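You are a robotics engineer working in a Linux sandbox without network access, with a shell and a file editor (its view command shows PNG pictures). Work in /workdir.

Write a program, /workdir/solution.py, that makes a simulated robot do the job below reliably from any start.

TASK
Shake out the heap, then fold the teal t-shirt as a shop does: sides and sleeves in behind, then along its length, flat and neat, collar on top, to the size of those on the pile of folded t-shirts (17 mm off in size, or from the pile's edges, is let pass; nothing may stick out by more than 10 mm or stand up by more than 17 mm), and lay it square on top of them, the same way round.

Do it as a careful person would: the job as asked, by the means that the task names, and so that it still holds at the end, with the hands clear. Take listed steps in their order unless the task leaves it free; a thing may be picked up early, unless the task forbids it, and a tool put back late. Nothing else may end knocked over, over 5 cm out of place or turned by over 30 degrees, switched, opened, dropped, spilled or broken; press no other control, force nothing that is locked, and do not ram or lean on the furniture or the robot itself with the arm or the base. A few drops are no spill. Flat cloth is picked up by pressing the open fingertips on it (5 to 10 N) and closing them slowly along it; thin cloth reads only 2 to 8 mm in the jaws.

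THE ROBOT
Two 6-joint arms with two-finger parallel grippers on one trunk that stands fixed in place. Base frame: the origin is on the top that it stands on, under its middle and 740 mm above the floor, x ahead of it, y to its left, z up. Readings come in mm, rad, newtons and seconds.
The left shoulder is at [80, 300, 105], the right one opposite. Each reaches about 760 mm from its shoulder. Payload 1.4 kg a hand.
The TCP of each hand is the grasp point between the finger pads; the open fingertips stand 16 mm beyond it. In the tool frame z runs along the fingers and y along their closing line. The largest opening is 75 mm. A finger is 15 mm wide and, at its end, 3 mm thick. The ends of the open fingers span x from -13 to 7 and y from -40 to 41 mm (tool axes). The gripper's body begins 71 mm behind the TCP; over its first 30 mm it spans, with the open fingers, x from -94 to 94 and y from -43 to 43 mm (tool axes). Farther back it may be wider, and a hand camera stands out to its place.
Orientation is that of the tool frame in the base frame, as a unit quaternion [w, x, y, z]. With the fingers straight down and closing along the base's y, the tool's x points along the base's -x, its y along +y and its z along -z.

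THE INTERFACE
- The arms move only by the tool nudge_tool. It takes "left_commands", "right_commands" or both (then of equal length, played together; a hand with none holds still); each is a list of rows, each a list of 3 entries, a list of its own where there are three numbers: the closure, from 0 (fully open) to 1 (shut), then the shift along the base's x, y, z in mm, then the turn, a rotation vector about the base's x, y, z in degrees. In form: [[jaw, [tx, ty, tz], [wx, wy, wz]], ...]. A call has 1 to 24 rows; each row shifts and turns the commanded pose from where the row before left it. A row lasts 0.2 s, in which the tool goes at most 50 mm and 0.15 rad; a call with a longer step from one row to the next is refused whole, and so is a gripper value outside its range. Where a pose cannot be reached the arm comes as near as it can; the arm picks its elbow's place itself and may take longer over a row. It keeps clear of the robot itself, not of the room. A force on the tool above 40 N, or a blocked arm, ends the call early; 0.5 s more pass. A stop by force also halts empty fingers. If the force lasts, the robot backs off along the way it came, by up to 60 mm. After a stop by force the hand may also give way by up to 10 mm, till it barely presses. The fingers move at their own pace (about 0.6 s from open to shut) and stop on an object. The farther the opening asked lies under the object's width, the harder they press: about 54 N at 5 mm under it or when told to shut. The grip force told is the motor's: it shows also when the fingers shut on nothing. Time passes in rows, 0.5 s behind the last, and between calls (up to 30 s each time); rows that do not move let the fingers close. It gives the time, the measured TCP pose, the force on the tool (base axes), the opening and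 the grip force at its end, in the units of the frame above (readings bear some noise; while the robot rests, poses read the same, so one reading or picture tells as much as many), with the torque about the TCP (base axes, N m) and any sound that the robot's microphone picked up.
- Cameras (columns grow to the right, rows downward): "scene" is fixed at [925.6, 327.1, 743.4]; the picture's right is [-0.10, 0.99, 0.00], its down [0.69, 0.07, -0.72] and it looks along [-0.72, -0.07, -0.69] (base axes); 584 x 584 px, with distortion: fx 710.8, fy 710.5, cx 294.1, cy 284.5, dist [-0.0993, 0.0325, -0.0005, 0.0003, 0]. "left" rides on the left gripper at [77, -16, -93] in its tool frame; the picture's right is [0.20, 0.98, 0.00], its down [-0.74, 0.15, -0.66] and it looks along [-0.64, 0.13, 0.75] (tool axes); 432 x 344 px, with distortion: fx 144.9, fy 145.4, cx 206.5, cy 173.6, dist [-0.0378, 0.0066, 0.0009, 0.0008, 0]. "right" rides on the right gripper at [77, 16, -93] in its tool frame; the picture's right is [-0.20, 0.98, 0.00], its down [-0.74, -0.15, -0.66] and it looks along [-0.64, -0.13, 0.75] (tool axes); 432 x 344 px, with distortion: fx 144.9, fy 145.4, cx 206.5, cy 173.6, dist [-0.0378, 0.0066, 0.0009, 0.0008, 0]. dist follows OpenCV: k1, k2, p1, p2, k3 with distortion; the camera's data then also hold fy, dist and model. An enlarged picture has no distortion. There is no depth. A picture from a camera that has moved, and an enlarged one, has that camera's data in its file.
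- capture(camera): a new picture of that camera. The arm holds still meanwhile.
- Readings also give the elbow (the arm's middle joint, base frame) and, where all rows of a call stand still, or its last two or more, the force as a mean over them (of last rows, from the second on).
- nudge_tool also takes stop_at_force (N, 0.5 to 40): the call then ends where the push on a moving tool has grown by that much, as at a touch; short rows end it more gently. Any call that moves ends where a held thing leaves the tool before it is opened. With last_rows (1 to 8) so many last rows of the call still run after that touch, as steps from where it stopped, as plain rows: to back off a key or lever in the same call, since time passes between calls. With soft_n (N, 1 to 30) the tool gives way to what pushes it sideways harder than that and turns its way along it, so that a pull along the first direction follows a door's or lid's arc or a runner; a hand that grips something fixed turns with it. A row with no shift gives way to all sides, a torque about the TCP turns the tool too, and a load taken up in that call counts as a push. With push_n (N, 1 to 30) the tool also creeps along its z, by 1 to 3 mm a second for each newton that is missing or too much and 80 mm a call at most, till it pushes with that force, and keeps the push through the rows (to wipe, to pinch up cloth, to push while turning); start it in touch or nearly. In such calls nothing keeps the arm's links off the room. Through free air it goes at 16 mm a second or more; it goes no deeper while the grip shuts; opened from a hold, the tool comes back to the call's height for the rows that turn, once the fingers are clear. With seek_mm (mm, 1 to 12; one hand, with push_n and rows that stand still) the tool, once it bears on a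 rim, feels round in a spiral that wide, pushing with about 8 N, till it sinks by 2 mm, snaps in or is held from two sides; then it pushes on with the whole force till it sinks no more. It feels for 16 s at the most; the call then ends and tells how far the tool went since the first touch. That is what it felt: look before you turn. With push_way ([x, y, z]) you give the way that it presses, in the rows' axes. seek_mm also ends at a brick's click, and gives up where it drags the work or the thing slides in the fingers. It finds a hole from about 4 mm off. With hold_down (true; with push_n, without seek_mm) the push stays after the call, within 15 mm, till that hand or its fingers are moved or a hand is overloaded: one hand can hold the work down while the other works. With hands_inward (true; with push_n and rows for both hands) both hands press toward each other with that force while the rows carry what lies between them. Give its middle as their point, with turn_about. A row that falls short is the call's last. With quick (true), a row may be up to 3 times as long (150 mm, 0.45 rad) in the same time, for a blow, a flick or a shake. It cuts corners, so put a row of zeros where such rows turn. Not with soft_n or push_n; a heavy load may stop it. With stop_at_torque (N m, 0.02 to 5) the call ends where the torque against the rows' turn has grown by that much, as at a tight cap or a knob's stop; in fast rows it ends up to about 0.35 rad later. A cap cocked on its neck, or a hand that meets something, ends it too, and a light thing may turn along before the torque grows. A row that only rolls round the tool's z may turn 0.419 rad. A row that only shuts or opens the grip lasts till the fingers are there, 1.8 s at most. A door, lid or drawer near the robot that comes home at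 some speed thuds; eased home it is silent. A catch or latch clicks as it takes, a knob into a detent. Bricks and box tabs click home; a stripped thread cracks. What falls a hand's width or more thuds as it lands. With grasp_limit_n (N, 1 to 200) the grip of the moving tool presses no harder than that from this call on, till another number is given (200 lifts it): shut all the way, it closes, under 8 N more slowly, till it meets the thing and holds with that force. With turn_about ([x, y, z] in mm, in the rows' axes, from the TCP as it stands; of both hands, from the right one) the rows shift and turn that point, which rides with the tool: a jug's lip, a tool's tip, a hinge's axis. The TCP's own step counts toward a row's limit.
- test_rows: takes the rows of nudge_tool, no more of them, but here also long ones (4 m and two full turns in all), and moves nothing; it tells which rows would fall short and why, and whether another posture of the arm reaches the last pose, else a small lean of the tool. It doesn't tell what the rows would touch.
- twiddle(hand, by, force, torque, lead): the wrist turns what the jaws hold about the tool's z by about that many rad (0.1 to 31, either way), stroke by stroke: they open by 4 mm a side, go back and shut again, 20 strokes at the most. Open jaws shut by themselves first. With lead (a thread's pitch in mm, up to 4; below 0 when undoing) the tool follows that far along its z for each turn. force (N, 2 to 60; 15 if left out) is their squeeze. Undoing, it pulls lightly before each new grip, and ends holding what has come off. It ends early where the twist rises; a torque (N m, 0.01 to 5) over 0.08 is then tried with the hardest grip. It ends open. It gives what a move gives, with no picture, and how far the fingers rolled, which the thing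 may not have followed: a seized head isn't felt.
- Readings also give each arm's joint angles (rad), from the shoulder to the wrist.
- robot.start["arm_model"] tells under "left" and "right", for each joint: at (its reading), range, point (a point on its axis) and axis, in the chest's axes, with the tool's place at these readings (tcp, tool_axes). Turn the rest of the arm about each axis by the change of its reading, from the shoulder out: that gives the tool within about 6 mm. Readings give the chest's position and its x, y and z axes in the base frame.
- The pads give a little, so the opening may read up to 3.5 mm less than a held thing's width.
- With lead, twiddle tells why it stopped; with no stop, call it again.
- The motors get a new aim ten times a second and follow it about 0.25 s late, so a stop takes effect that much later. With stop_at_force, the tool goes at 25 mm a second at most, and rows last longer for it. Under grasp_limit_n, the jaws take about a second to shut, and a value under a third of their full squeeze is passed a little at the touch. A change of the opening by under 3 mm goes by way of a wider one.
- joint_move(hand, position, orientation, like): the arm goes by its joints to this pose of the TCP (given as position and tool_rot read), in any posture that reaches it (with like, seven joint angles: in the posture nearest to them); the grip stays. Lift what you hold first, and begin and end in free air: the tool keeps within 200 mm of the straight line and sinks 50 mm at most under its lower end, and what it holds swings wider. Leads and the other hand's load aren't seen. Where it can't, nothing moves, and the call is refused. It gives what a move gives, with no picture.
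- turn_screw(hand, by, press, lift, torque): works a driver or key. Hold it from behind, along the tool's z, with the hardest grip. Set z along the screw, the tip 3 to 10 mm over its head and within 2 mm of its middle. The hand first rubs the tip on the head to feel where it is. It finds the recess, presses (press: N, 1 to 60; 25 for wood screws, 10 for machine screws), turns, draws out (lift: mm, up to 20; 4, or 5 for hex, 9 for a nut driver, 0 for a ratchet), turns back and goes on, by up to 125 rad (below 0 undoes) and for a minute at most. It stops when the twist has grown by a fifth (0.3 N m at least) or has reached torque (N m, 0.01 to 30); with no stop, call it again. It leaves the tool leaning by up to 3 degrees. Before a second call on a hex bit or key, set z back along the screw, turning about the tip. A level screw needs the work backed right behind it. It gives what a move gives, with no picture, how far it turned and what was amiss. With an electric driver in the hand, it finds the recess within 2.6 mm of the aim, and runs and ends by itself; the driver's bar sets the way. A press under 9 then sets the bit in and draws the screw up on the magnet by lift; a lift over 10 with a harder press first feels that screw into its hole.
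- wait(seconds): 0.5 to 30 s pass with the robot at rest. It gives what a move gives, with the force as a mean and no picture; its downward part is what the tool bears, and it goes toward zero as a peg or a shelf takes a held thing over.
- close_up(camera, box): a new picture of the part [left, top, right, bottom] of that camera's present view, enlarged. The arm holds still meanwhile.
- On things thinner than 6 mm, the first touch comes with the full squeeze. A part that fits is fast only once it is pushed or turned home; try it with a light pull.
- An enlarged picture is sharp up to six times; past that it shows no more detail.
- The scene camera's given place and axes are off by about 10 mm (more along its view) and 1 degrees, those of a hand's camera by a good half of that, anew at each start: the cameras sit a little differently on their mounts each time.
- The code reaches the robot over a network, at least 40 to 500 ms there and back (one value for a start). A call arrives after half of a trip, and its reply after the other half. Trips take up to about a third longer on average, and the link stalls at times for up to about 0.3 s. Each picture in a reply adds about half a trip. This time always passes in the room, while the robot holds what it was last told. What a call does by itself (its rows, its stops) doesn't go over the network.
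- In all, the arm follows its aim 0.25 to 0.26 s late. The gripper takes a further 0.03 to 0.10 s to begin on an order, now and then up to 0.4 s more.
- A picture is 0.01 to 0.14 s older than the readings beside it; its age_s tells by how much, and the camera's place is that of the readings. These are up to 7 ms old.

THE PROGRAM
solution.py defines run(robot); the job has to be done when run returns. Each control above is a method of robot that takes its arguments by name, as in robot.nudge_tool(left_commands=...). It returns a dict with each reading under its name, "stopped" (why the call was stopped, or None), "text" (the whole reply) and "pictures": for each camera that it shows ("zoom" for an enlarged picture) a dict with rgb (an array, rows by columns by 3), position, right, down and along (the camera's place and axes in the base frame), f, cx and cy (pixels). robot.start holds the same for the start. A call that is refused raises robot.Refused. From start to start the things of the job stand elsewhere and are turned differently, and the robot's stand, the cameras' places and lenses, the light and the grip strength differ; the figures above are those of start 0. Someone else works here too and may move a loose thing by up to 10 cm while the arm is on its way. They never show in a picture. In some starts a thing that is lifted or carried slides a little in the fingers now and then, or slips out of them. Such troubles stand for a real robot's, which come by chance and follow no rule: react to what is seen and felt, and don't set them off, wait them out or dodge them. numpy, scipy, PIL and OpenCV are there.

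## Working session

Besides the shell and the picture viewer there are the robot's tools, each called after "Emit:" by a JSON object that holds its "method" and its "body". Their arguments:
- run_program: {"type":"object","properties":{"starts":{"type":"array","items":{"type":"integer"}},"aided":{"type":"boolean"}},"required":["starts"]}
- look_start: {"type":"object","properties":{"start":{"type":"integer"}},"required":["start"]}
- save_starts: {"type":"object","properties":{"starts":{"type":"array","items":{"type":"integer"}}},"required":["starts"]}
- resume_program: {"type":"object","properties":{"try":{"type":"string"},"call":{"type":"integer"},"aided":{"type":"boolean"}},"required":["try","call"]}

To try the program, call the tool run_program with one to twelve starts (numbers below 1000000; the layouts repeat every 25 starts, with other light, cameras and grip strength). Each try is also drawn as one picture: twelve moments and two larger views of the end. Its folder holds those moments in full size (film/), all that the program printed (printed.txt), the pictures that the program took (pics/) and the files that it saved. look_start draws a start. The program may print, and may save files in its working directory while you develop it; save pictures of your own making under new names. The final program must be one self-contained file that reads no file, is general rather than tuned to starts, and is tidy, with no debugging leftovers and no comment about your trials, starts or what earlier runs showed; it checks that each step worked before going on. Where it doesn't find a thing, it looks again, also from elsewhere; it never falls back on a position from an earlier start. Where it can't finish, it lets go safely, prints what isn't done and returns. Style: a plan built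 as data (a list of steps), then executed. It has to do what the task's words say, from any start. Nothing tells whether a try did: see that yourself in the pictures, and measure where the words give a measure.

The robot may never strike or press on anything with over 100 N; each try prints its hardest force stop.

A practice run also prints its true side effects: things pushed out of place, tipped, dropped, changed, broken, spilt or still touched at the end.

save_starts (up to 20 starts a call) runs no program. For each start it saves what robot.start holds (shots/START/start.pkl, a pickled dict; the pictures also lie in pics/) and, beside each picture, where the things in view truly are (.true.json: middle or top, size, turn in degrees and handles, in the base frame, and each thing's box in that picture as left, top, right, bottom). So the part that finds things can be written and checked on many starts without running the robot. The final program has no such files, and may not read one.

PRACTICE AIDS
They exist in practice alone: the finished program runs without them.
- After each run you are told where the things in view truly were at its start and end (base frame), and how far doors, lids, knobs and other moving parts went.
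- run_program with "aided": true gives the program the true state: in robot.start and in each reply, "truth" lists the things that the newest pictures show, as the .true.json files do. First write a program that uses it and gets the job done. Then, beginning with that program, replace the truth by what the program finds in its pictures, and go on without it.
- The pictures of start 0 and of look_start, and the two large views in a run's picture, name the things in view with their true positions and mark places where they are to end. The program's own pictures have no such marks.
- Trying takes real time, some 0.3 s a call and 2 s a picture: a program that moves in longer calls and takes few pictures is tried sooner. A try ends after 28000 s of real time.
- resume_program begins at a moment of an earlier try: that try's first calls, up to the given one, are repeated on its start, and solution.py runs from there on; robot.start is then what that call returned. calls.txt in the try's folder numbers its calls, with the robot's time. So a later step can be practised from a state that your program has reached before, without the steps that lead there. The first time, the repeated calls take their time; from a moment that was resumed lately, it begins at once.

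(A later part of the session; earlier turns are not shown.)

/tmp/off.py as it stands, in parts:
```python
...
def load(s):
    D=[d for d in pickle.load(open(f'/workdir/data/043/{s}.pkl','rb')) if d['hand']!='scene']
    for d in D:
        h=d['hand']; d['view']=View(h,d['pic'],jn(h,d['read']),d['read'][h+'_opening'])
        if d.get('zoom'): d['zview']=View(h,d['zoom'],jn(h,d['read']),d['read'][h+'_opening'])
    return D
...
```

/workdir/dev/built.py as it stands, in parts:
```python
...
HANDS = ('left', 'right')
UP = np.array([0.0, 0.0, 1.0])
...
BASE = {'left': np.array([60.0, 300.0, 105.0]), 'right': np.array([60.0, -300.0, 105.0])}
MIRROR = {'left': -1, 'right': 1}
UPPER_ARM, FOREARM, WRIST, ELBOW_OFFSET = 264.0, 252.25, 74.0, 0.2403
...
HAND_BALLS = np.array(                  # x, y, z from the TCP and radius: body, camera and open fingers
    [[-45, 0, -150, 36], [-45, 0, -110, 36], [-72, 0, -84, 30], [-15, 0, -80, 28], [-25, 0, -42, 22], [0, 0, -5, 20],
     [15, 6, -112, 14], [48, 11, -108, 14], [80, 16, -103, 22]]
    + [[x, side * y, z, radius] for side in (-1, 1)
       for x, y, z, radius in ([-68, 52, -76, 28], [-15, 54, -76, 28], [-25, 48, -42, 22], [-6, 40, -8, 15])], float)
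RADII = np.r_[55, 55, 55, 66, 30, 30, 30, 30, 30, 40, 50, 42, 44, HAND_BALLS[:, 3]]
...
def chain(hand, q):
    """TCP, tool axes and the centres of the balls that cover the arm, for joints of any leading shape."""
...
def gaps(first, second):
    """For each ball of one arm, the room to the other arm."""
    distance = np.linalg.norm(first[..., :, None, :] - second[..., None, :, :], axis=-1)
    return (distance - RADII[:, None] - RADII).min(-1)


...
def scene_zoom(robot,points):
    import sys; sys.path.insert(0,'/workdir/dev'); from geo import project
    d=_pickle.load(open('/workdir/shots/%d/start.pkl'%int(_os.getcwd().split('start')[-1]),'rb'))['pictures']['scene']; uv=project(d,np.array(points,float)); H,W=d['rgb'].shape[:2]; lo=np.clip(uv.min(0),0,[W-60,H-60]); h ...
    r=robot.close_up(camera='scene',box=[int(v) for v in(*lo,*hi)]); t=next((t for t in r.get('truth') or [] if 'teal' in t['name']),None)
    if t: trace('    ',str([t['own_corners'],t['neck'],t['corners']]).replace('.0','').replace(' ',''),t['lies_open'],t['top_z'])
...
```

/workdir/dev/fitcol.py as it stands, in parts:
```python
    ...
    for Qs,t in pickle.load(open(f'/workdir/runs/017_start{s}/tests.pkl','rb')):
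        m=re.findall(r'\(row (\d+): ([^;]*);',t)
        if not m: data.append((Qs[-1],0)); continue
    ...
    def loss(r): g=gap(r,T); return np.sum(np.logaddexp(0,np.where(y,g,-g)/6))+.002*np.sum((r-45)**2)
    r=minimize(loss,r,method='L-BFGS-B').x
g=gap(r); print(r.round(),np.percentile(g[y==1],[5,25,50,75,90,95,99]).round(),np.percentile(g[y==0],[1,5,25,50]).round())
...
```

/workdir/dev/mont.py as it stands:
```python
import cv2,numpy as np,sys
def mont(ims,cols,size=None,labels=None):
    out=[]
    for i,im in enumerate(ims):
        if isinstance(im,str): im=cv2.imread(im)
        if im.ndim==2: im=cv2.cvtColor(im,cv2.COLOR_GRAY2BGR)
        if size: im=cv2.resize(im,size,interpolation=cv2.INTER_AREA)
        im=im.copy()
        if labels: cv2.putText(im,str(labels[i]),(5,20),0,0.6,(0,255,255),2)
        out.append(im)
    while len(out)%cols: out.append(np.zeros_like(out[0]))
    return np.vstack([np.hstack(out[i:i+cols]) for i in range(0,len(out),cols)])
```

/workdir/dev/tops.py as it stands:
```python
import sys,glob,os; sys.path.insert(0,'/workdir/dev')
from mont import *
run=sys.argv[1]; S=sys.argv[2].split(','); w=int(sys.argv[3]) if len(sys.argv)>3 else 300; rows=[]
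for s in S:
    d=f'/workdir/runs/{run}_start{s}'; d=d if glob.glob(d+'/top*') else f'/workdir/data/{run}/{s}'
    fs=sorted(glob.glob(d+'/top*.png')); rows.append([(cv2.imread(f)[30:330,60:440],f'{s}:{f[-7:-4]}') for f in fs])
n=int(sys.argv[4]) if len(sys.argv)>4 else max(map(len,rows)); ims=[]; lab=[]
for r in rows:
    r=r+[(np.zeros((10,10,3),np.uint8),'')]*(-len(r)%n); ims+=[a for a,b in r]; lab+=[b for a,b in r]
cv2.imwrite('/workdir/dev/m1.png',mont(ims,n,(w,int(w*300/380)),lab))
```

Emit:
{"method": "run_program", "body": {"starts": [2,5,8,9,11,13], "aided": true}}

```text
start 2: the program ran to its end; ended at 67 s after 217 calls; force stops 0; side effects: none; picture: runs/049_start2/film.png
truly, at the start (base frame, mm): teal t-shirt middle [490.0, 146.0, 32.0], its own corners (two of the hem, then the upper outer ends) [[430.0, 198.0, 1.0], [488.0, 154.0, 1.0], [455.0, 42.0, 1.0], [505.0, 239.0, 1.0]], the middle of its top edge [533.0, 71.0, 5.0], 20% lying open; folded orange t-shirt middle [259.0, -157.0, 31.0], turned 23.0 degrees; folded blue t-shirt middle [250.0, -153.0, 10.0], turned 20.0 degrees; lid middle [212.0, 622.0, 126.0], turned 45.0 degrees; pickle crock middle [212.0, 622.0, 61.0], turned 45.0 degrees; stone mortar middle [99.0, 523.0, 45.0], turned 45.0 degrees
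truly, at the end (base frame, mm): teal t-shirt middle [490.0, 146.0, 32.0], its own corners (two of the hem, then the upper outer ends) [[430.0, 198.0, 1.0], [488.0, 154.0, 1.0], [455.0, 42.0, 1.0], [505.0, 239.0, 1.0]], the middle of its top edge [533.0, 71.0, 5.0], 20% lying open; lid middle [212.0, 622.0, 126.0], turned 45.0 degrees
214

start 5: the program ran to its end; ended at 92 s after 171 calls; force stops 0; side effects: none; picture: runs/049_start5/film.png
truly, at the start (base frame, mm): teal t-shirt middle [490.0, 146.0, 32.0], its own corners (two of the hem, then the upper outer ends) [[430.0, 198.0, 1.0], [488.0, 154.0, 1.0], [455.0, 42.0, 1.0], [505.0, 239.0, 1.0]], the middle of its top edge [533.0, 71.0, 5.0], 20% lying open; folded orange t-shirt middle [270.0, -171.0, 31.0], turned 56.0 degrees; folded blue t-shirt middle [253.0, -172.0, 10.0], turned 53.0 degrees; lid middle [212.0, 622.0, 126.0], turned 45.0 degrees; pickle crock middle [212.0, 622.0, 61.0], turned 45.0 degrees; stone mortar middle [99.0, 523.0, 45.0], turned 45.0 degrees
truly, at the end (base frame, mm): teal t-shirt middle [490.0, 146.0, 32.0], its own corners (two of the hem, then the upper outer ends) [[430.0, 198.0, 1.0], [488.0, 154.0, 1.0], [455.0, 42.0, 1.0], [505.0, 239.0, 1.0]], the middle of its top edge [533.0, 71.0, 5.0], 20% lying open; lid middle [212.0, 622.0, 126.0], turned 45.0 degrees
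168

start 8: the program ran to its end; ended at 75 s after 198 calls; force stops 0; side effects: none; picture: runs/049_start8/film.png
truly, at the start (base frame, mm): teal t-shirt middle [490.0, 146.0, 32.0], its own corners (two of the hem, then the upper outer ends) [[430.0, 198.0, 1.0], [488.0, 154.0, 1.0], [455.0, 42.0, 1.0], [505.0, 239.0, 1.0]], the middle of its top edge [533.0, 71.0, 5.0], 20% lying open; folded orange t-shirt middle [278.0, -161.0, 31.0], turned 44.0 degrees; folded blue t-shirt middle [270.0, -155.0, 10.0], turned 42.0 degrees; lid middle [212.0, 622.0, 126.0], turned 45.0 degrees; pickle crock middle [212.0, 622.0, 61.0], turned 45.0 degrees; stone mortar middle [99.0, 523.0, 45.0], turned 45.0 degrees
truly, at the end (base frame, mm): teal t-shirt middle [490.0, 146.0, 32.0], its own corners (two of the hem, then the upper outer ends) [[430.0, 198.0, 1.0], [488.0, 154.0, 1.0], [455.0, 42.0, 1.0], [505.0, 239.0, 1.0]], the middle of its top edge [533.0, 71.0, 5.0], 20% lying open; lid middle [212.0, 622.0, 126.0], turned 45.0 degrees
195

start 9: the program ran to its end; ended at 92 s after 162 calls; force stops 0; side effects: none; picture: runs/049_start9/film.png
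truly, at the start (base frame, mm): teal t-shirt middle [490.0, 146.0, 32.0], its own corners (two of the hem, then the upper outer ends) [[430.0, 198.0, 1.0], [488.0, 154.0, 1.0], [455.0, 42.0, 1.0], [505.0, 239.0, 1.0]], the middle of its top edge [533.0, 71.0, 5.0], 20% lying open; folded orange t-shirt middle [204.0, -88.0, 31.0], turned 55.0 degrees; folded blue t-shirt middle [188.0, -89.0, 10.0], turned 52.0 degrees; lid middle [212.0, 622.0, 126.0], turned 45.0 degrees; pickle crock middle [212.0, 622.0, 61.0], turned 45.0 degrees; stone mortar middle [99.0, 523.0, 45.0], turned 45.0 degrees
truly, at the end (base frame, mm): teal t-shirt middle [490.0, 146.0, 32.0], its own corners (two of the hem, then the upper outer ends) [[430.0, 198.0, 1.0], [488.0, 154.0, 1.0], [455.0, 42.0, 1.0], [505.0, 239.0, 1.0]], the middle of its top edge [533.0, 71.0, 5.0], 20% lying open; lid middle [212.0, 622.0, 126.0], turned 45.0 degrees; pickle crock middle [212.0, 622.0, 61.0], turned 45.0 degrees
159

start 11: the program ran to its end; ended at 97 s after 164 calls; force stops 0; side effects: none; picture: runs/049_start11/film.png
truly, at the start (base frame, mm): teal t-shirt middle [472.0, 137.0, 32.0], its own corners (two of the hem, then the upper outer ends) [[531.0, 84.0, 1.0], [474.0, 129.0, 1.0], [507.0, 241.0, 1.0], [457.0, 44.0, 1.0]], the middle of its top edge [429.0, 212.0, 5.0], 21% lying open; folded orange t-shirt middle [262.0, -156.0, 31.0], turned 39.0 degrees; folded blue t-shirt middle [257.0, -147.0, 10.0], turned 37.0 degrees; lid middle [212.0, 622.0, 126.0], turned 45.0 degrees; pickle crock middle [212.0, 622.0, 61.0], turned 45.0 degrees; stone mortar middle [99.0, 523.0, 45.0], turned 45.0 degrees
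truly, at the end (base frame, mm): teal t-shirt middle [472.0, 137.0, 32.0], its own corners (two of the hem, then the upper outer ends) [[531.0, 84.0, 1.0], [474.0, 129.0, 1.0], [507.0, 241.0, 1.0], [457.0, 44.0, 1.0]], the middle of its top edge [429.0, 212.0, 5.0], 21% lying open; lid middle [212.0, 622.0, 126.0], turned 45.0 degrees
161

start 13: the program ran to its end; ended at 83 s after 182 calls; force stops 0; side effects: none; picture: runs/049_start13/film.png
truly, at the start (base frame, mm): teal t-shirt middle [472.0, 137.0, 32.0], its own corners (two of the hem, then the upper outer ends) [[531.0, 84.0, 1.0], [474.0, 129.0, 1.0], [507.0, 241.0, 1.0], [457.0, 44.0, 1.0]], the middle of its top edge [429.0, 212.0, 5.0], 21% lying open; folded orange t-shirt middle [253.0, -120.0, 31.0], turned 73.0 degrees; folded blue t-shirt middle [245.0, -119.0, 10.0], turned 71.0 degrees; lid middle [212.0, 622.0, 126.0], turned 45.0 degrees; pickle crock middle [212.0, 622.0, 61.0], turned 45.0 degrees; stone mortar middle [99.0, 523.0, 45.0], turned 45.0 degrees
truly, at the end (base frame, mm): teal t-shirt middle [472.0, 137.0, 32.0], its own corners (two of the hem, then the upper outer ends) [[531.0, 84.0, 1.0], [474.0, 129.0, 1.0], [507.0, 241.0, 1.0], [457.0, 44.0, 1.0]], the middle of its top edge [429.0, 212.0, 5.0], 21% lying open; lid middle [212.0, 622.0, 126.0], turned 45.0 degrees
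179
```

```bash
cd /workdir; mkdir -p data/049; for s in 2 5 8 9 11 13; do cp runs/049_start$s/tests.pkl data/049/t$s.pkl; done; cp runs/046_start12/tests.pkl data/049/h12.pkl; cp runs/046_start8/tests.pkl data/049/own8.pkl
cat > /tmp/fe.py <<'E'
import sys,re,pickle,glob; sys.path.insert(0,'/workdir/dev')
from built import *
from collections import Counter
data=[]; why=Counter()
for f in glob.glob('/workdir/data/049/[th]*.pkl'):
    for Qs,t in pickle.load(open(f,'rb')):
        m=re.findall(r'\(row (\d+): ([^;]*);',t)
        if not m: data.append((Qs[-1],0)); why['ok']+=1; continue
        k=min(int(a) for a,_ in m); w=[w for a,w in m if int(a)==k]; why[re.sub(r'\d+','',w[0])[:60]]+=1
        if any('other arm' in x for x in w): data.append((Qs[k],1))
        if k>1: data.append((Qs[k-1],0))
print(why.most_common(8))
Q={h:np.array([d[0][h] for d in data]) for h in HANDS}; y=np.array([d[1] for d in data])
pickle.dump((Q,y),open('/workdir/data/049/fit.pkl','wb'))
B={h:chain(h,Q[h])[2] for h in HANDS}
D=np.linalg.norm(B['left'][:,:,None]-B['right'][:,None],axis=-1)-RADII[:,None]-RADII
g=D.min((1,2)); print(len(y),y.sum(),np.percentile(g[y==1],[5,25,50,75,90,95,99,100]).round(),np.percentile(g[y==0],[1,5,25,50]).round())
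c=Counter()
for i in np.where((y==1)&(g>20))[0]: c[tuple(sorted(np.unravel_index(D[i].argmin(),D[i].shape)))]+=1
print([(tuple(map(int,k)),v) for k,v in c.most_common(20)])
E
python /tmp/fe.py
```

```text
[('ok', 761), ('the arm would meet the other arm', 476), ("the arm would meet the robot's body", 9)]
1722 476 [-36. -24. -16.  -6.   3.  13.  26.  31.] [-49. -43. -35. -14.]
[((3, 12), 9), ((3, 26), 3), ((3, 27), 2), ((6, 26), 1)]
```

```bash
cat > /tmp/ff.py <<'E'
import sys,re,pickle,glob; sys.path.insert(0,'/workdir/dev')
from built import *
from scipy.optimize import minimize
Q,y=pickle.load(open('/workdir/data/049/fit.pkl','rb'))
def frames(hand,q):
    a,b,c,d,e,f=np.moveaxis(q[...,None],-2,0)
    out=np.concatenate([np.cos(a),np.sin(a),0*a],-1); side=np.concatenate([-np.sin(a),np.cos(a),0*a],-1)
    way=lambda t:out*np.sin(t)+UP*np.cos(t)
    sh=BASE[hand]+20*out; el=sh+UPPER_ARM*way(b); wr=el+FOREARM*way(b+c-ELBOW_OFFSET)
    tcp,axes,_=chain(hand,q); F=lambda t:np.stack([way(t+math.pi/2),side*MIRROR[hand]*0+side,way(t)],-1)
    return [(sh,F(b)),(el,F(b+c)),(wr,F(b+c+d)),(tcp,axes*[1,MIRROR[hand],1])]
FR={h:frames(h,Q[h]) for h in HANDS}
P0=[(0,0,0,z,45) for z in(105,158,211,264)]+[(1,-30,0,20,40)]+[(1,-60,0,z,35) for z in(45,90,135,180,215)]+[(1,-60,0,245,40),(2,0,0,12,45),(2,0,0,74,40),(2,-62,0,74,40)]+[(3,*b) for b in HAND_BALLS]
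P0=np.array(P0,float); link=P0[:,0].astype(int); n=len(P0)
def centres(P,h): return np.stack([FR[h][k][0]+FR[h][k][1]@p[:3] for k,p in zip(link,P)],1)
def loss(x,T,lam):
    P=x.reshape(n,4); L,R=centres(P,'left'),centres(P,'right'); V=L[:,:,None]-R[:,None]; D=np.linalg.norm(V,axis=-1); G=D-P[:,3,None]-P[:,3]
    m=G.min((1,2)); W=np.exp(-(G-m[:,None,None])/T); S=W.sum((1,2)); g=m-T*np.log(S); W/=S[:,None,None]
    s=np.where(y,1,-1); wt=np.where(y,3,1); l=(wt*np.logaddexp(0,s*g/4)).sum(); dg=wt*s/4/(1+np.exp(-np.clip(s*g/4,-50,50))); W*=dg[:,None,None]; U=V/D[...,None]*W[...,None]
    gr=np.zeros((n,4)); gr[:,3]=-W.sum((0,2))-W.sum((0,1)); dL,dR=U.sum(2),-U.sum(1)
    for i,k in enumerate(link): gr[i,:3]=np.einsum('nj,njk->k',dL[:,i],FR['left'][k][1])+np.einsum('nj,njk->k',dR[:,i],FR['right'][k][1])
    d=P-P0[:,1:]; w=np.ones((n,4))*lam; w[link==3]*=6; w[link<3,1]=1
    return l+(w*d*d).sum(),(gr+2*w*d).ravel()
x=P0[:,1:].ravel().copy()
def report(P):
    G=np.linalg.norm(centres(P,'left')[:,:,None]-centres(P,'right')[:,None],axis=-1)-P[:,3,None]-P[:,3]; g=G.min((1,2))
    print(np.percentile(g[y==1],[5,25,50,75,90,95,99,100]).round(),np.percentile(g[y==0],[1,5,25,50]).round()); return G,g
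report(P0[:,1:])
for T in(6,3,1.5): x=minimize(loss,x,args=(T,.004),jac=True,method='L-BFGS-B',options=dict(maxiter=200)).x; G,g=report(x.reshape(n,4))
P=x.reshape(n,4); use=np.zeros(n,int)
for i in np.where(y==1)[0]:
    a,b=np.unravel_index(G[i].argmin(),G[i].shape); use[a]+=1; use[b]+=1
for k,p,p0,u in zip(link,P,P0,use): print(k,p.round(),p0[1:],u)
E
python /tmp/ff.py
```

```text
[-33. -20.  -8.   2.  17.  28.  41.  46.] [-45. -39. -28.  -9.]
[-14.  -6.  -2.   2.   6.   9.  15.  22.] [-43. -25.  -2.   6.]
[-15.  -8.  -4.  -0.   4.   7.  10.  16.] [-46. -28.  -3.   5.]
[-15.  -9.  -4.  -0.   3.   7.  10.  15.] [-46. -28.  -4.   4.]
0 [-19.  -0.  28.  61.] [  0.   0. 105.  45.] 16
0 [  6.  -0. 123.  34.] [  0.   0. 158.  45.] 11
0 [ 13.   0. 200.  37.] [  0.   0. 211.  45.] 17
0 [  4.   0. 242.  47.] [  0.   0. 264.  45.] 13
1 [-66.  -0.  19.  84.] [-30.   0.  20.  40.] 131
1 [-60.   0.  45.  35.] [-60.   0.  45.  35.] 0
1 [-59.   0.  89.  31.] [-60.   0.  90.  35.] 0
1 [-50.   0. 125.  31.] [-60.   0. 135.  35.] 18
1 [-45.  -0. 177.  26.] [-60.   0. 180.  35.] 9
1 [-60.  -0. 218.  26.] [-60.   0. 215.  35.] 0
1 [-60.   0. 245.  40.] [-60.   0. 245.  40.] 0
2 [ 1.  1.  3. 51.] [ 0.  0. 12. 45.] 118
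2 [ 1.  0. 86. 26.] [ 0.  0. 74. 40.] 38
2 [-69.   0.  71.  34.] [-62.   0.  74.  40.] 330
3 [ -44.   -0. -146.   23.] [ -45.    0. -150.   36.] 7
3 [ -46.  -12. -112.   18.] [ -45.    0. -110.   36.] 2
3 [-104.  -14.  -73.    8.] [-72.   0. -84.  30.] 38
3 [-11.   0. -82.  14.] [-15.   0. -80.  28.] 3
3 [-19.   1. -41.   5.] [-25.   0. -42.  22.] 0
3 [-13.   5.  15.   3.] [ 0.  0. -5. 20.] 37
3 [  17.    8. -115.    9.] [  15.    6. -112.   14.] 1
3 [ 53.  14. -88.  12.] [  48.   11. -108.   14.] 9
3 [  88.   24. -127.    6.] [  80.   16. -103.   22.] 39
3 [-67. -49. -77.   5.] [-68. -52. -76.  28.] 2
3 [-14. -44. -78.  10.] [-15. -54. -76.  28.] 2
3 [-25. -39. -47.   5.] [-25. -48. -42.  22.] 1
3 [  0. -34.  -5.   3.] [ -6. -40.  -8.  15.] 3
3 [-92.  40. -63.   5.] [-68.  52. -76.  28.] 81
3 [-17.  40. -73.   3.] [-15.  54. -76.  28.] 9
3 [-24.  42. -45.   0.] [-25.  48. -42.  22.] 11
3 [-12.  24. -13.  -3.] [-6. 40. -8. 15.] 6
```

```bash
cd /workdir; cat >> /tmp/ff.py <<'E'
print('fixed hand')
P0=np.array([(0,0,0,z,r) for z,r in((90,45),(150,45),(205,45),(260,48))]+[(1,-62,0,20,62)]+[(1,-58,0,z,28) for z in(85,125,165,205)]+[(1,-60,0,245,36),(2,0,0,6,46),(2,0,0,74,38),(2,-66,0,72,38)]+[(3,*b) for b in HAND_BALLS],float)
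link=P0[:,0].astype(int); n=len(P0); G,g=report(P0[:,1:])
for i in np.where((y==1)&(g>5))[0]: print(round(g[i]),sorted(map(int,np.unravel_index(G[i].argmin(),G[i].shape))),end='; ')
E
python /tmp/ff.py | tail -3
```

```text
fixed hand
[-33. -19.  -8.   1.  13.  17.  24.  26.] [-45. -39. -28.  -9.]
13 [4, 10]; 17 [4, 12]; 11 [6, 12]; 10 [4, 12]; 24 [4, 12]; 19 [4, 10]; 10 [1, 12]; 7 [5, 26]; 25 [4, 12]; 10 [3, 12]; 16 [4, 12]; 10 [21, 29]; 8 [5, 12]; 19 [4, 12]; 18 [4, 12]; 22 [4, 12]; 6 [4, 12]; 9 [3, 27]; 9 [4, 12]; 10 [4, 12]; 15 [4, 12]; 5 [4, 26]; 7 [2, 27]; 9 [4, 12]; 12 [4, 12]; 14 [3, 12]; 13 [6, 12]; 11 [4, 12]; 20 [4, 12]; 21 [4, 12]; 6 [2, 29]; 23 [4, 12]; 25 [4, 12]; 15 [4, 12]; 21 [2, 26]; 19 [4, 12]; 21 [4, 12]; 16 [4, 12]; 6 [4, 12]; 10 [4, 12]; 10 [4, 12]; 23 [4, 12]; 10 [3, 12]; 11 [4, 12]; 7 [10, 26]; 21 [4, 10]; 14 [4, 12]; 16 [4, 12]; 26 [4, 12]; 15 [10, 22]; 19 [4, 12]; 24 [4, 10]; 21 [4, 12]; 24 [4, 12]; 9 [4, 12]; 7 [12, 22]; 14 [4, 11]; 6 [4, 12]; 13 [4, 12]; 16 [3, 12]; 19 [4, 12]; 12 [4, 12]; 16 [1, 12]; 7 [3, 12]; 12 [4, 12]; 15 [4, 12]; 16 [3, 26]; 6 [15, 21]; 8 [6, 12]; 14 [4, 12]; 11 [7, 12]; 14 [4, 12]; 16 [4, 12]; 10 [4, 12]; 5 [21, 26]; 5 [21, 22]; 8 [4, 12]; 8 [3, 12]; 21 [4, 12]; 26 [4, 12]; 18 [4, 11]; 15 [4, 12]; 15 [4, 12]; 8 [4, 26]; 14 [4, 26]; 14 [3, 12]; 5 [11, 22]; 
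```

```bash
cd /workdir; python dev/tops.py 048 9,16,18,19,22,23 300 6
```

```text
(no output)
```

View /workdir/dev/m1.png

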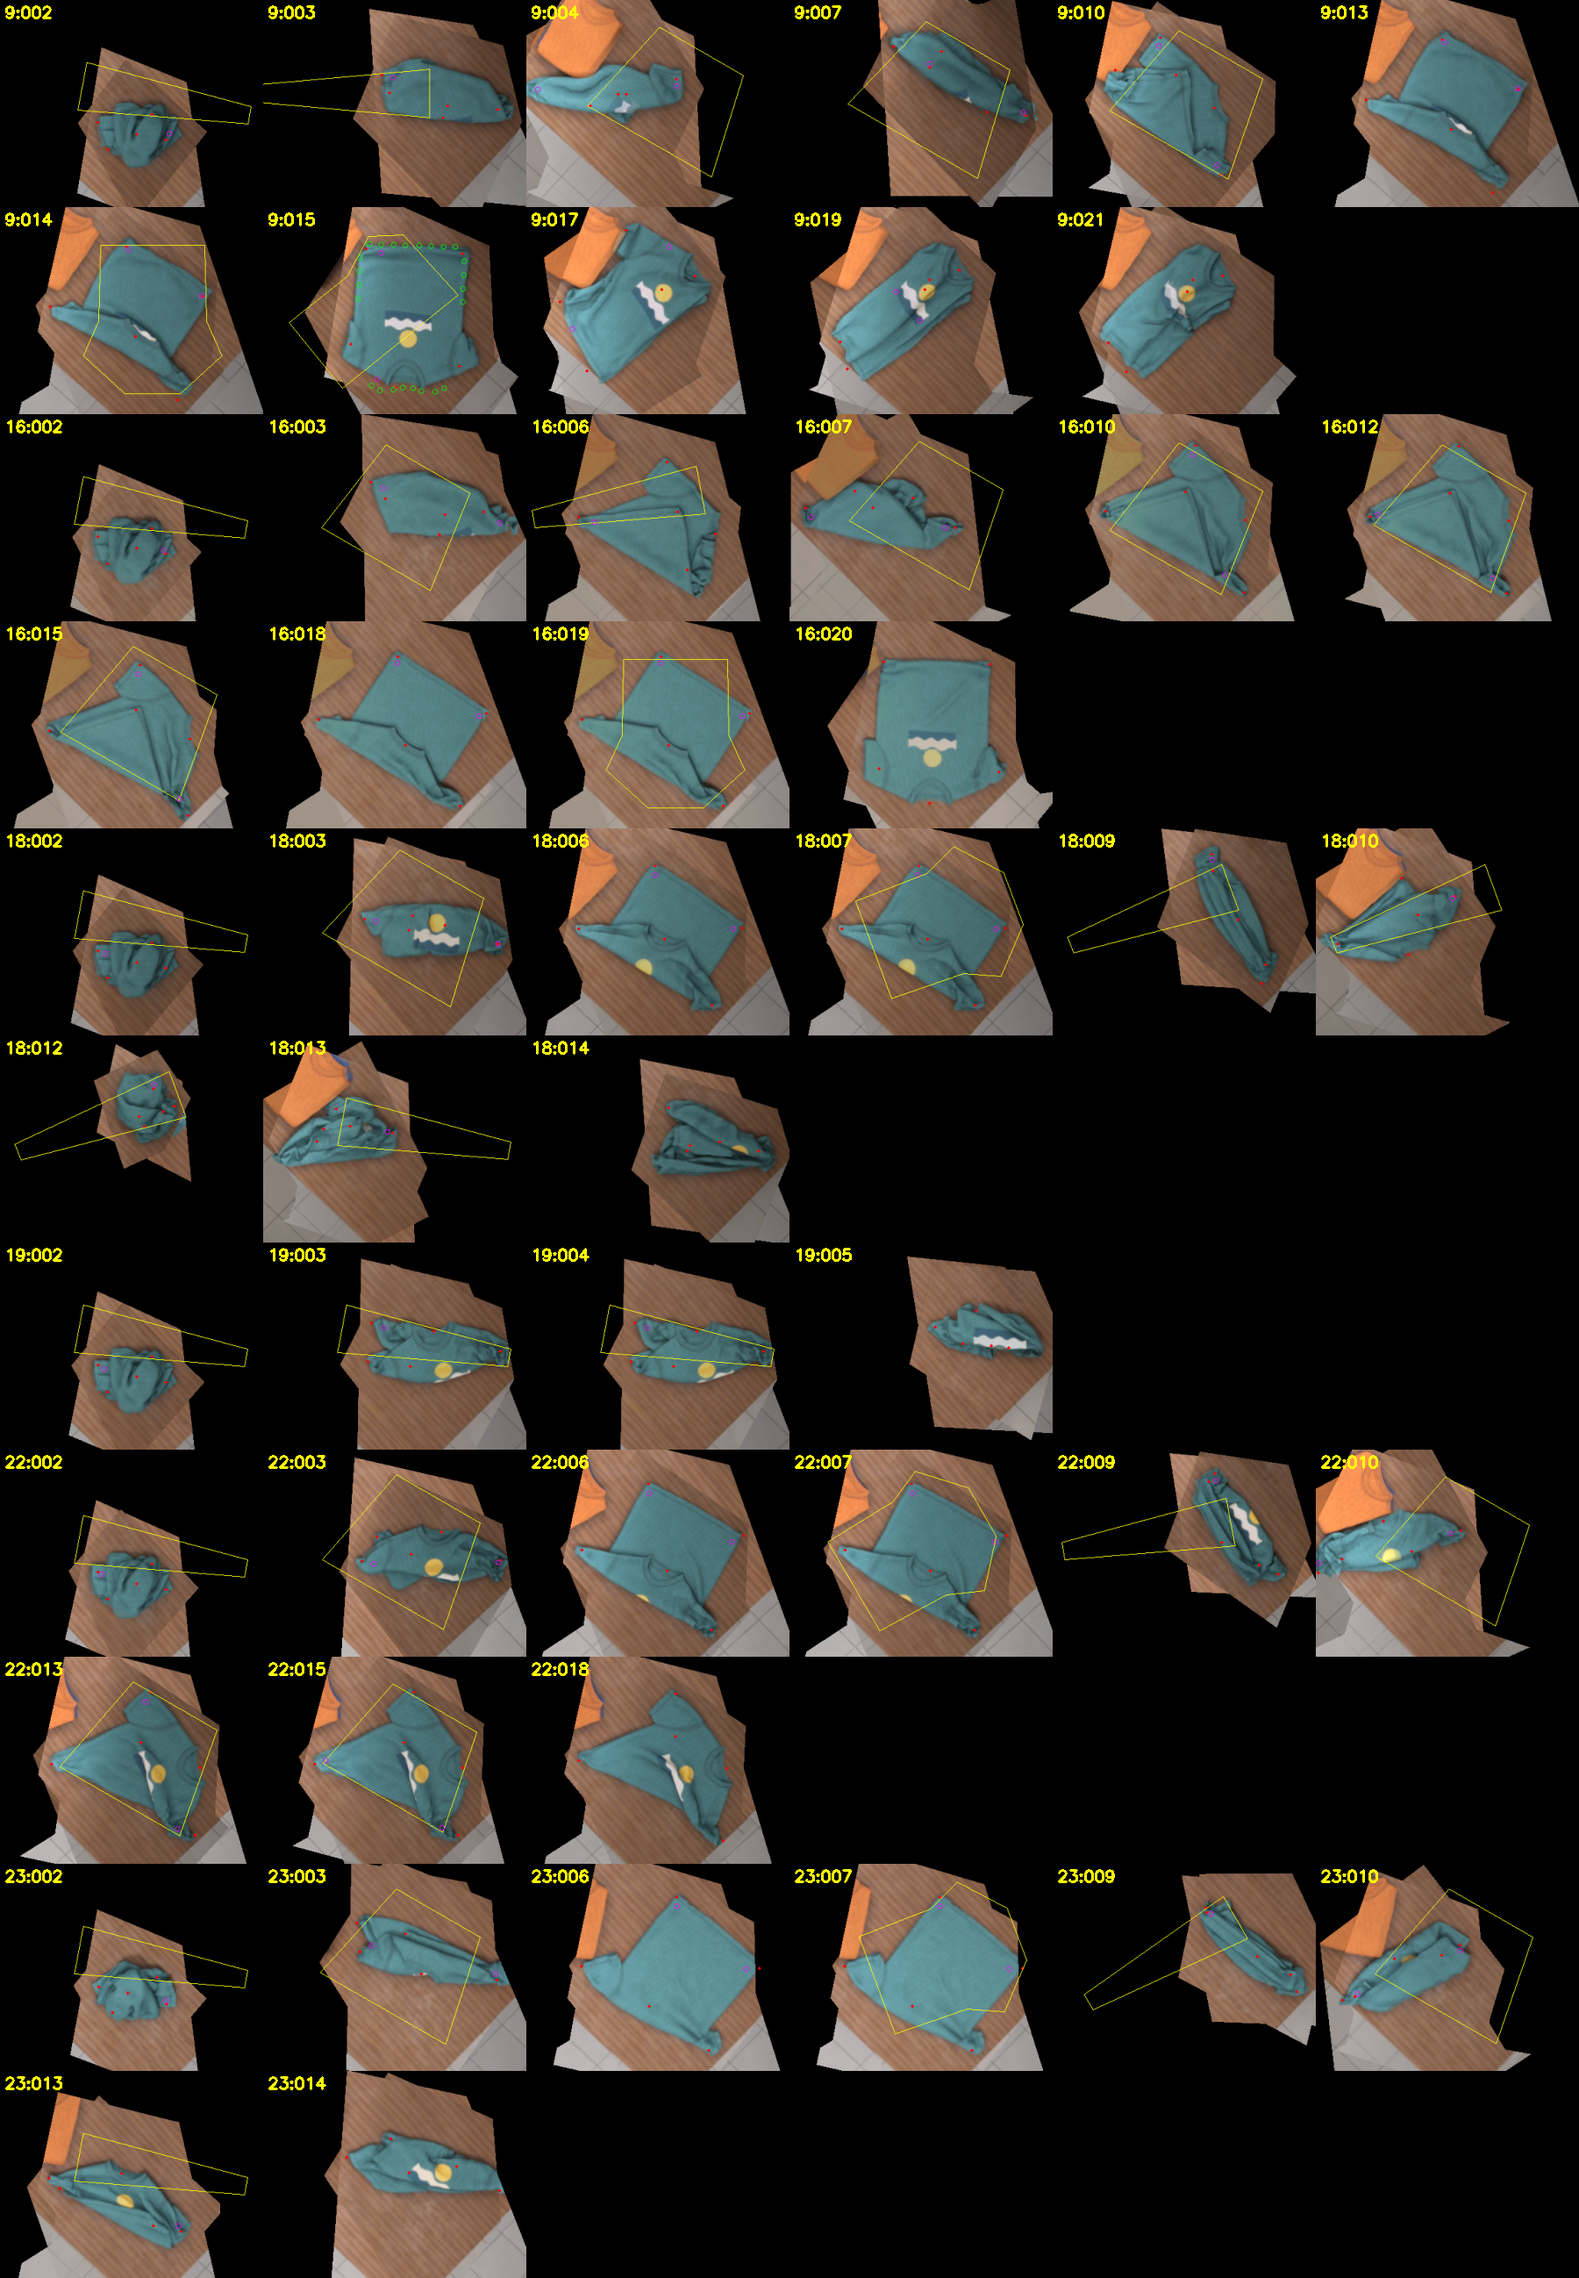

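```bash
cd /workdir; grep -v 'calibrate\|^STATE' data/048/19/log.txt | cut -c1-200 | sed -n 1,75p; echo; grep -n -A32 'OP fold_onto' data/048/9/log.txt | cut -c1-230
```

```text
calibration 3545 1391 [ 1.4  0.5  0.1  0.4  0.7  0.2  2.3  0.4  0.7  0.7 -0.3  0.5  0.7  0.9  0.3 -0.7  0.3 -0.8 -3.  -0.8 -1.  -0.3  1.  -0.3] 1.2
  overlook.travel t=41.2 r37 | l 372,242,373 e 6,-29,-36 F 0,-2,-1 op 0.0 | r 327,-126,375 e 6,12,-34 F 1,1,-2 op 0.1 gap 239  
  overlook.travel t=42.7 r3 | l 362,269,406 e -4,-3,-3 F 0,0,-1 op 0.0 | r 318,-138,411 e -3,-1,2 F -1,0,-2 op 0.1 gap 292  
SEEN k002 area 29752 mid 490,145 sun None ('[[[430,198,1],[488,154,1],[455,42,1],[505,239,1]],[533,71,5]]', 0.2, 111.0)
Tue Dec 22 14:32:32 2026 pile 263,-186,0 148 216 174 36
OP rope
  place 430,450 80 cost 0
  stance 69 ['l yaw -35 tilt 35 lean -0']
  pinch.travel t=51.8 r17 | l 463,92,174 e -3,32,42 F 0,0,1 op 38.1 | r 361,-369,410 e 12,37,1 F 0,0,-1 op 37.9 gap 397  
  pinch.travel t=53.4 r3 | l 464,60,132 e -2,0,0 F 0,-2,1 op 38.1 | r 349,-405,411 e 1,0,2 F 0,1,-3 op 37.9 gap 395  
  string_out.pinch t=55.4 r11 | l 462,60,32 e -4,0,-2 F -1,0,2 op 38.1  
  pinch.press t=58.1 r61 | l 465,60,3 e -1,0,-1 F -2,0,8 op 37.2  
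  pinch.shut t=59.9 r31 | l 468,60,3 e 2,0,-1 F -1,1,7 op 3.1  
  pinch.shut t=60.9 r16 | l 468,60,3 e 2,0,-1 F -1,0,8 op 3.1  
  carry.carry t=66.8 r74 | l 432,96,520 e 2,4,-3 F 1,0,2 op 2.8  
  carry.carry t=68.2 r14 | l 426,101,588 e 1,0,-2 F -1,3,-4 op 2.8  
  carry.carry t=73.4 r65 | l 432,452,15 e 2,2,0 F -4,0,0 op 2.5  
  release.grip t=74.6 r14 | l 436,453,15 e 6,3,0 F -2,-1,1 op 37.3  
  string_out.release t=76.0 r12 | l 429,449,95 e -1,-1,0 F 2,0,2 op 37.5  
  overlook.travel t=81.6 r11 | l 397,323,346 e 4,1,-10 F 0,-1,-2 op 0.1 | r 315,-136,407 e 31,-47,-3 F 0,-1,0 op 0.0 gap 329  
  overlook.travel t=83.4 r2 | l 368,307,417 e 1,0,8 F 0,-2,-2 op 0.1 | r 276,-88,407 e -7,1,-2 F 0,-2,-1 op 0.0 gap 302  
  overlook.travel t=88.0 r5 | l 342,417,406 e -2,-2,-3 F -1,-1,-1 op 0.1 | r 271,-69,411 e 6,2,2 F 0,-2,0 op 0.0 gap 330  
  overlook.travel t=92.6 r6 | l 365,340,409 e 0,2,0 F -1,1,-1 op 0.1 | r 284,-90,412 e 0,0,3 F 2,2,2 op 0.0 gap 332  
SEEN k003 area 52892 mid 414,253 sun 471,279 ('[[[332,73,3],[459,185,30],[415,444,15],[444,62,14]],[357,252,12]]', 0.38, 40.0)
OP rope
  place 430,450 80 cost 0
  stance 56 ['l yaw -39 tilt 35 lean -0']
  pinch.travel t=101.2 r11 | l 364,133,168 e 18,25,36 F 0,1,1 op 37.9 | r 360,-358,406 e 12,47,-3 F 0,1,0 op 38.1 gap 402  
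  pinch.travel t=102.8 r2 | l 347,108,132 e 1,0,0 F 1,0,0 op 37.9 | r 347,-403,407 e -1,3,-3 F 1,0,1 op 38.1 gap 366  
  string_out.pinch t=104.8 r4 | l 342,109,30 e -4,1,-4 F -1,-1,2 op 37.9  
  pinch.press t=107.0 r11 | l 346,108,4 e 0,0,0 F -2,1,11 op 37.9  
  pinch.shut t=108.8 r16 | l 351,109,5 e 5,1,1 F -1,1,8 op 3.6  
  pinch.shut t=109.7 r10 | l 351,109,5 e 5,1,1 F -1,0,8 op 3.6  
  carry.carry t=115.4 r66 | l 389,144,544 e 4,-5,-14 F -1,2,-2 op 2.9  
  carry.carry t=116.4 r9 | l 389,151,581 e 1,-3,-9 F 0,0,1 op 2.9  
  carry.carry t=122.0 r53 | l 419,382,94 e 1,-1,1 F 2,-1,-1 op 2.6  
  carry.carry t=123.8 r19 | l 430,451,20 e 0,1,5 F 0,0,1 op 2.6  
  release.grip t=125.0 r13 | l 434,451,16 e 4,1,0 F 0,0,1 op 37.3  
  string_out.release t=126.4 r14 | l 435,450,92 e 5,0,-4 F 0,1,0 op 37.3  
  overlook.travel t=132.0 r49 | l 391,352,254 e 1,2,-12 F 0,0,-2 op 1.2 | r 347,-187,410 e -1,0,-3 F 1,0,1 op 0.1 gap 419  
  overlook.travel t=134.8 r25 | l 364,306,406 e -3,-1,-3 F 0,-2,-2 op 1.2 | r 280,-87,411 e -3,2,1 F 0,0,1 op 0.1 gap 298  
  overlook.travel t=139.2 r32 | l 343,417,410 e 0,-2,1 F 0,-2,-3 op 1.2 | r 266,-73,411 e 0,-1,1 F 1,0,1 op 0.1 gap 331  
  overlook.travel t=143.8 r33 | l 266,70,407 e 1,-2,-2 F 0,0,-2 op 1.2 | r 346,-419,410 e 3,0,1 F 0,0,-2 op 0.1 gap 328  
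  overlook.travel t=148.5 r27 | l 333,160,407 e 0,0,-2 F -1,-2,-4 op 1.2 | r 331,-157,406 e -3,3,-3 F 0,-1,-2 op 0.1 gap 216  
TROUBLE the shirt is not in sight
     gl004 [[[338,163,380],[358,113,152],[285,193,1],[265,74,53]],[351,117,2]] 0.13 418.0
  put_down.travel t=155.8 r41 | r 346,-409,412 e -2,-3,2 F 0,1,0 op 0.1  
  put_down.carry t=159.0 r28 | l 330,160,48 e -4,0,-2 F -1,0,2 op 1.2  
  release.grip t=160.1 r15 | l 337,159,49 e 3,-1,-1 F -1,0,0 op 37.3  
  put_down.release t=161.5 r12 | l 340,160,132 e 6,0,2 F 0,-1,0 op 37.3  
  overlook.travel t=165.1 r29 | l 363,334,411 e -2,-2,2 F 0,-1,-1 op 1.1 | r 283,-89,402 e -1,2,-7 F 1,0,-1 op 0.1 gap 326  
  overlook.travel t=169.6 r27 | l 342,418,406 e -2,-1,-3 F 1,0,1 op 1.2 | r 267,-72,416 e 1,-1,7 F 1,-2,0 op 0.1 gap 332  
  overlook.travel t=174.4 r53 | l 263,70,409 e -3,-1,-1 F 1,1,0 op 1.2 | r 343,-419,405 e 0,0,-4 F 0,1,0 op 0.1 gap 327  
  overlook.travel t=179.1 r61 | l 334,161,407 e 0,1,-2 F 0,-2,0 op 1.2 | r 331,-157,409 e -2,3,0 F 0,0,1 op 0.1 gap 218  
TROUBLE again the shirt is not in sight
  put_down.travel t=185.8 r62 | r 348,-408,411 e -1,-2,2 F 0,1,-2 op 0.1  
  put_down.carry t=189.2 r49 | l 328,160,48 e -6,0,-2 F 0,0,1 op 1.2  
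  release.grip t=190.4 r26 | l 336,159,49 e 2,-1,-1 F 0,1,1 op 37.3  
  put_down.release t=191.8 r25 | l 341,159,134 e 7,-1,4 F 1,-1,0 op 37.3  
  overlook.travel t=195.4 r63 | l 364,336,409 e -1,-1,-1 F 0,0,-1 op 1.7 | r 282,-89,404 e -3,2,-5 F 0,-1,1 op 0.1 gap 328  
  overlook.travel t=199.9 r55 | l 341,415,411 e -2,-4,1 F 1,1,-2 op 1.7 | r 268,-72,411 e 3,-1,2 F 1,0,0 op 0.1 gap 331  
  overlook.travel t=204.4 r64 | l 264,71,409 e -2,0,0 F 0,0,2 op 1.7 | r 343,-418,414 e -1,1,5 F 0,0,-3 op 0.1 gap 328  
  overlook.travel t=209.2 r63 | l 336,160,406 e 2,0,-3 F 0,-1,0 op 1.7 | r 334,-156,404 e 0,4,-6 F -1,0,0 op 0.1 gap 215  
TROUBLE again the shirt is not in sight
  put_down.travel t=215.8 r54 | r 347,-407,410 e -2,-2,1 F 1,1,0 op 0.1  
  put_down.carry t=219.2 r39 | l 327,161,48 e -7,1,-2 F -1,-2,0 op 1.7  
  release.grip t=225.0 r82 | l 334,160,48 e 0,0,-2 F 0,-1,1 op 37.6  
  put_down.release t=226.4 r24 | l 341,160,132 e 7,0,2 F -1,-1,0 op 37.6  
  overlook.travel t=230.0 r55 | l 364,332,410 e -1,-4,1 F 0,-1,-2 op 1.7 | r 283,-88,409 e -1,2,0 F 0,-1,0 op 0.1 gap 326  
  overlook.travel t=234.5 r52 | l 338,419,410 e -6,0,0 F 0,-1,-2 op 1.7 | r 265,-73,411 e -1,-2,2 F 0,-2,3 op 0.1 gap 331  
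  overlook.travel t=239.1 r49 | l 269,69,405 e 3,-3,-4 F 0,0,-1 op 1.7 | r 345,-422,407 e 2,-3,-2 F -1,1,0 op 0.1 gap 329  
  overlook.travel t=243.8 r52 | l 333,162,407 e 0,1,-2 F -1,-2,-2 op 1.7 | r 329,-157,411 e -5,3,2 F 0,0,2 op 0.1 gap 217  
TROUBLE again the shirt is not in sight
OP rope
  place 430,450 80 cost 0

170:OP fold_onto_pile 48
171-  strip 394,91 129 446 194 sun 84,-10
172-  overlook.travel t=455.1 r11 | l 253,62,415 e 2,3,6 F 1,0,-1 op 0.3 | r 290,-95,408 e 0,0,-1 F 0,0,-3 op 0.1 gap 114  
173-  stance 96 ['l yaw 40 tilt -18 lean -0', 'r yaw 39 tilt 39 lean -0']
174-  pinch.travel t=465.2 r15 | l 443,128,165 e -4,-24,33 F -3,1,-2 op 75.0 | r 291,32,196 e -33,-18,63 F 0,0,1 op 75.1 gap 46  
175-  pinch.travel t=466.5 r2 | l 455,146,133 e 8,-6,0 F -3,1,-3 op 75.0 | r 308,42,126 e -16,-8,-7 F 1,0,-1 op 75.1 gap 38  
176-  fold_onto_pile.pinch t=469.7 r5 | l 428,137,37 e -1,1,2 F -4,2,-2 op 75.0 | r 340,63,34 e -3,-3,0 F -2,-1,0 op 75.1 gap 31  
177-  pinch.press t=472.1 r11 | l 431,135,3 e 3,0,0 F 2,-2,13 op 74.7 | r 340,64,8 e -3,-1,2 F 3,2,16 op 75.1 gap 31  
178-  pinch.shut t=475.4 r27 | l 422,141,2 e -6,6,-1 F -3,1,9 op 6.8 | r 338,67,8 e -5,1,2 F 2,0,16 op 0.0 gap 30  
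179-  pinch.shut t=476.6 r9 | l 422,141,2 e -6,6,-1 F -3,1,8 op 6.8 | r 338,67,8 e -5,1,2 F 1,0,16 op 0.0 gap 30  
180-  fold_onto_pile.pinch t=478.2 r13 | r 347,63,33 e 4,-3,-2 F 0,-1,-2 op 74.8  
181-  pinch.press t=480.5 r17 | r 341,64,10 e -2,-2,4 F 4,3,22 op 74.8  
182-  pinch.shut t=483.9 r30 | r 342,65,9 e -1,-1,4 F 5,2,20 op 0.1  
183-  pinch.shut t=485.0 r8 | r 342,65,9 e -1,-1,4 F 5,1,21 op 0.1  
184-  fold_onto_pile.pinch t=486.8 r13 | r 344,66,33 e 1,0,-2 F 0,0,-1 op 74.3  
185-TROUBLE the fingers caught too little cloth
186-     gl020 [[[492,-80,7],[576,-26,2],[346,148,1],[311,165,1]],[302,249,2]] 0.52 41.0
187-  release.grip t=490.7 r31 | r 342,64,32 e -1,-2,-3 F 1,0,-1 op 74.3  
188-  put_down.release t=492.5 r14 | r 346,67,116 e 3,1,1 F 0,-2,-1 op 74.3  
189-  put_down.travel t=498.4 r50 | r 396,-358,381 e 47,48,-29 F 1,0,-1 op 74.3  
190-  put_down.travel t=500.2 r15 | r 347,-405,416 e -2,1,6 F 0,0,-1 op 74.3  
191-  put_down.carry t=501.4 r9 | l 422,137,4 e -7,2,1 F -2,1,5 op 6.8  
192-  release.grip t=502.8 r9 | l 426,132,5 e -2,-4,2 F 0,1,4 op 37.5  
193-  put_down.release t=504.4 r9 | l 424,137,79 e -4,2,-4 F 1,0,0 op 37.5  
194-  overlook.travel t=508.3 r4 | l 359,276,407 e -7,-4,-2 F 0,-1,3 op 0.0 | r 293,-101,411 e -3,3,1 F 1,-1,1 op 0.0 gap 280  
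195-SEEN k021 area 78304 mid 395,97 sun 352,151 ('[[[492,-80,7],[577,-27,2],[345,148,1],[311,165,1]],[299,250,2]]', 0.53, 40.0)
196-STATE 7 min 53 depths 1,-19,93,79 hem 100 len 384 diam 425 misfit 1,-8,-4,-3,-12,-10,-9,-9,-11,-4,-17,-17,-2,-3,-36,-70,-89,-87,-85,-85,-20,-35,-48,-55
```

```bash
cd /workdir; ls runs/048_start19/pics | tr '\n' ' ' | cut -c1-1500; python - <<'E'
import cv2,glob,sys; sys.path.insert(0,'/workdir/dev')
from mont import mont
fs=sorted(glob.glob('/workdir/runs/048_start19/pics/*left.png')); print(len(fs))
ims=[cv2.imread('/workdir/data/048/19/gl004.jpg')]+[cv2.imread(f) for f in fs[12:23:2]]
cv2.imwrite('/workdir/dev/m1.png',mont(ims,3,(560,480),['gl']+[f[-12:] for f in fs[12:23:2]]))
E
```

```text
000_left.json 000_left.png 000_right.json 000_right.png 000_scene.json 000_scene.png 001_left.json 001_left.png 002_right.json 002_right.png 008_left.json 008_left.png 009_right.json 009_right.png 012_left.json 012_left.png 013_right.json 013_right.png 015_left.json 015_left.png 016_right.json 016_right.png 021_left.json 021_left.png 022_right.json 022_right.png 026_left.json 026_left.png 027_right.json 027_right.png 028_zoom.json 028_zoom.png 029_zoom.json 029_zoom.png 030_left.json 030_left.png 031_left.json 031_left.png 035_left.json 035_left.png 051_left.json 051_left.png 052_right.json 052_right.png 055_left.json 055_left.png 056_right.json 056_right.png 058_left.json 058_left.png 059_right.json 059_right.png 061_zoom.json 061_zoom.png 062_zoom.json 062_zoom.png 063_left.json 063_left.png 064_left.json 064_left.png 068_left.json 068_left.png 085_left.json 085_left.png 086_right.json 086_right.png 089_left.json 089_left.png 090_right.json 090_right.png 092_left.json 092_left.png 093_right.json 093_right.png 096_left.json 096_left.png 097_right.json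 097_right.png 098_scene.json 098_scene.png 107_left.json 107_left.png 108_right.json 108_right.png 111_left.json 111_left.png 112_right.json 112_right.png 114_left.json 114_left.png 115_right.json 115_right.png 118_left.json 118_left.png 119_right.json 119_right.png 128_left.json 128_left.png 129_right.json 129_right.png 132_left.json 132_left.png 133_right.json 133_right.png 135_left.json 135_left.png 136_right.json 136_right.
39
```

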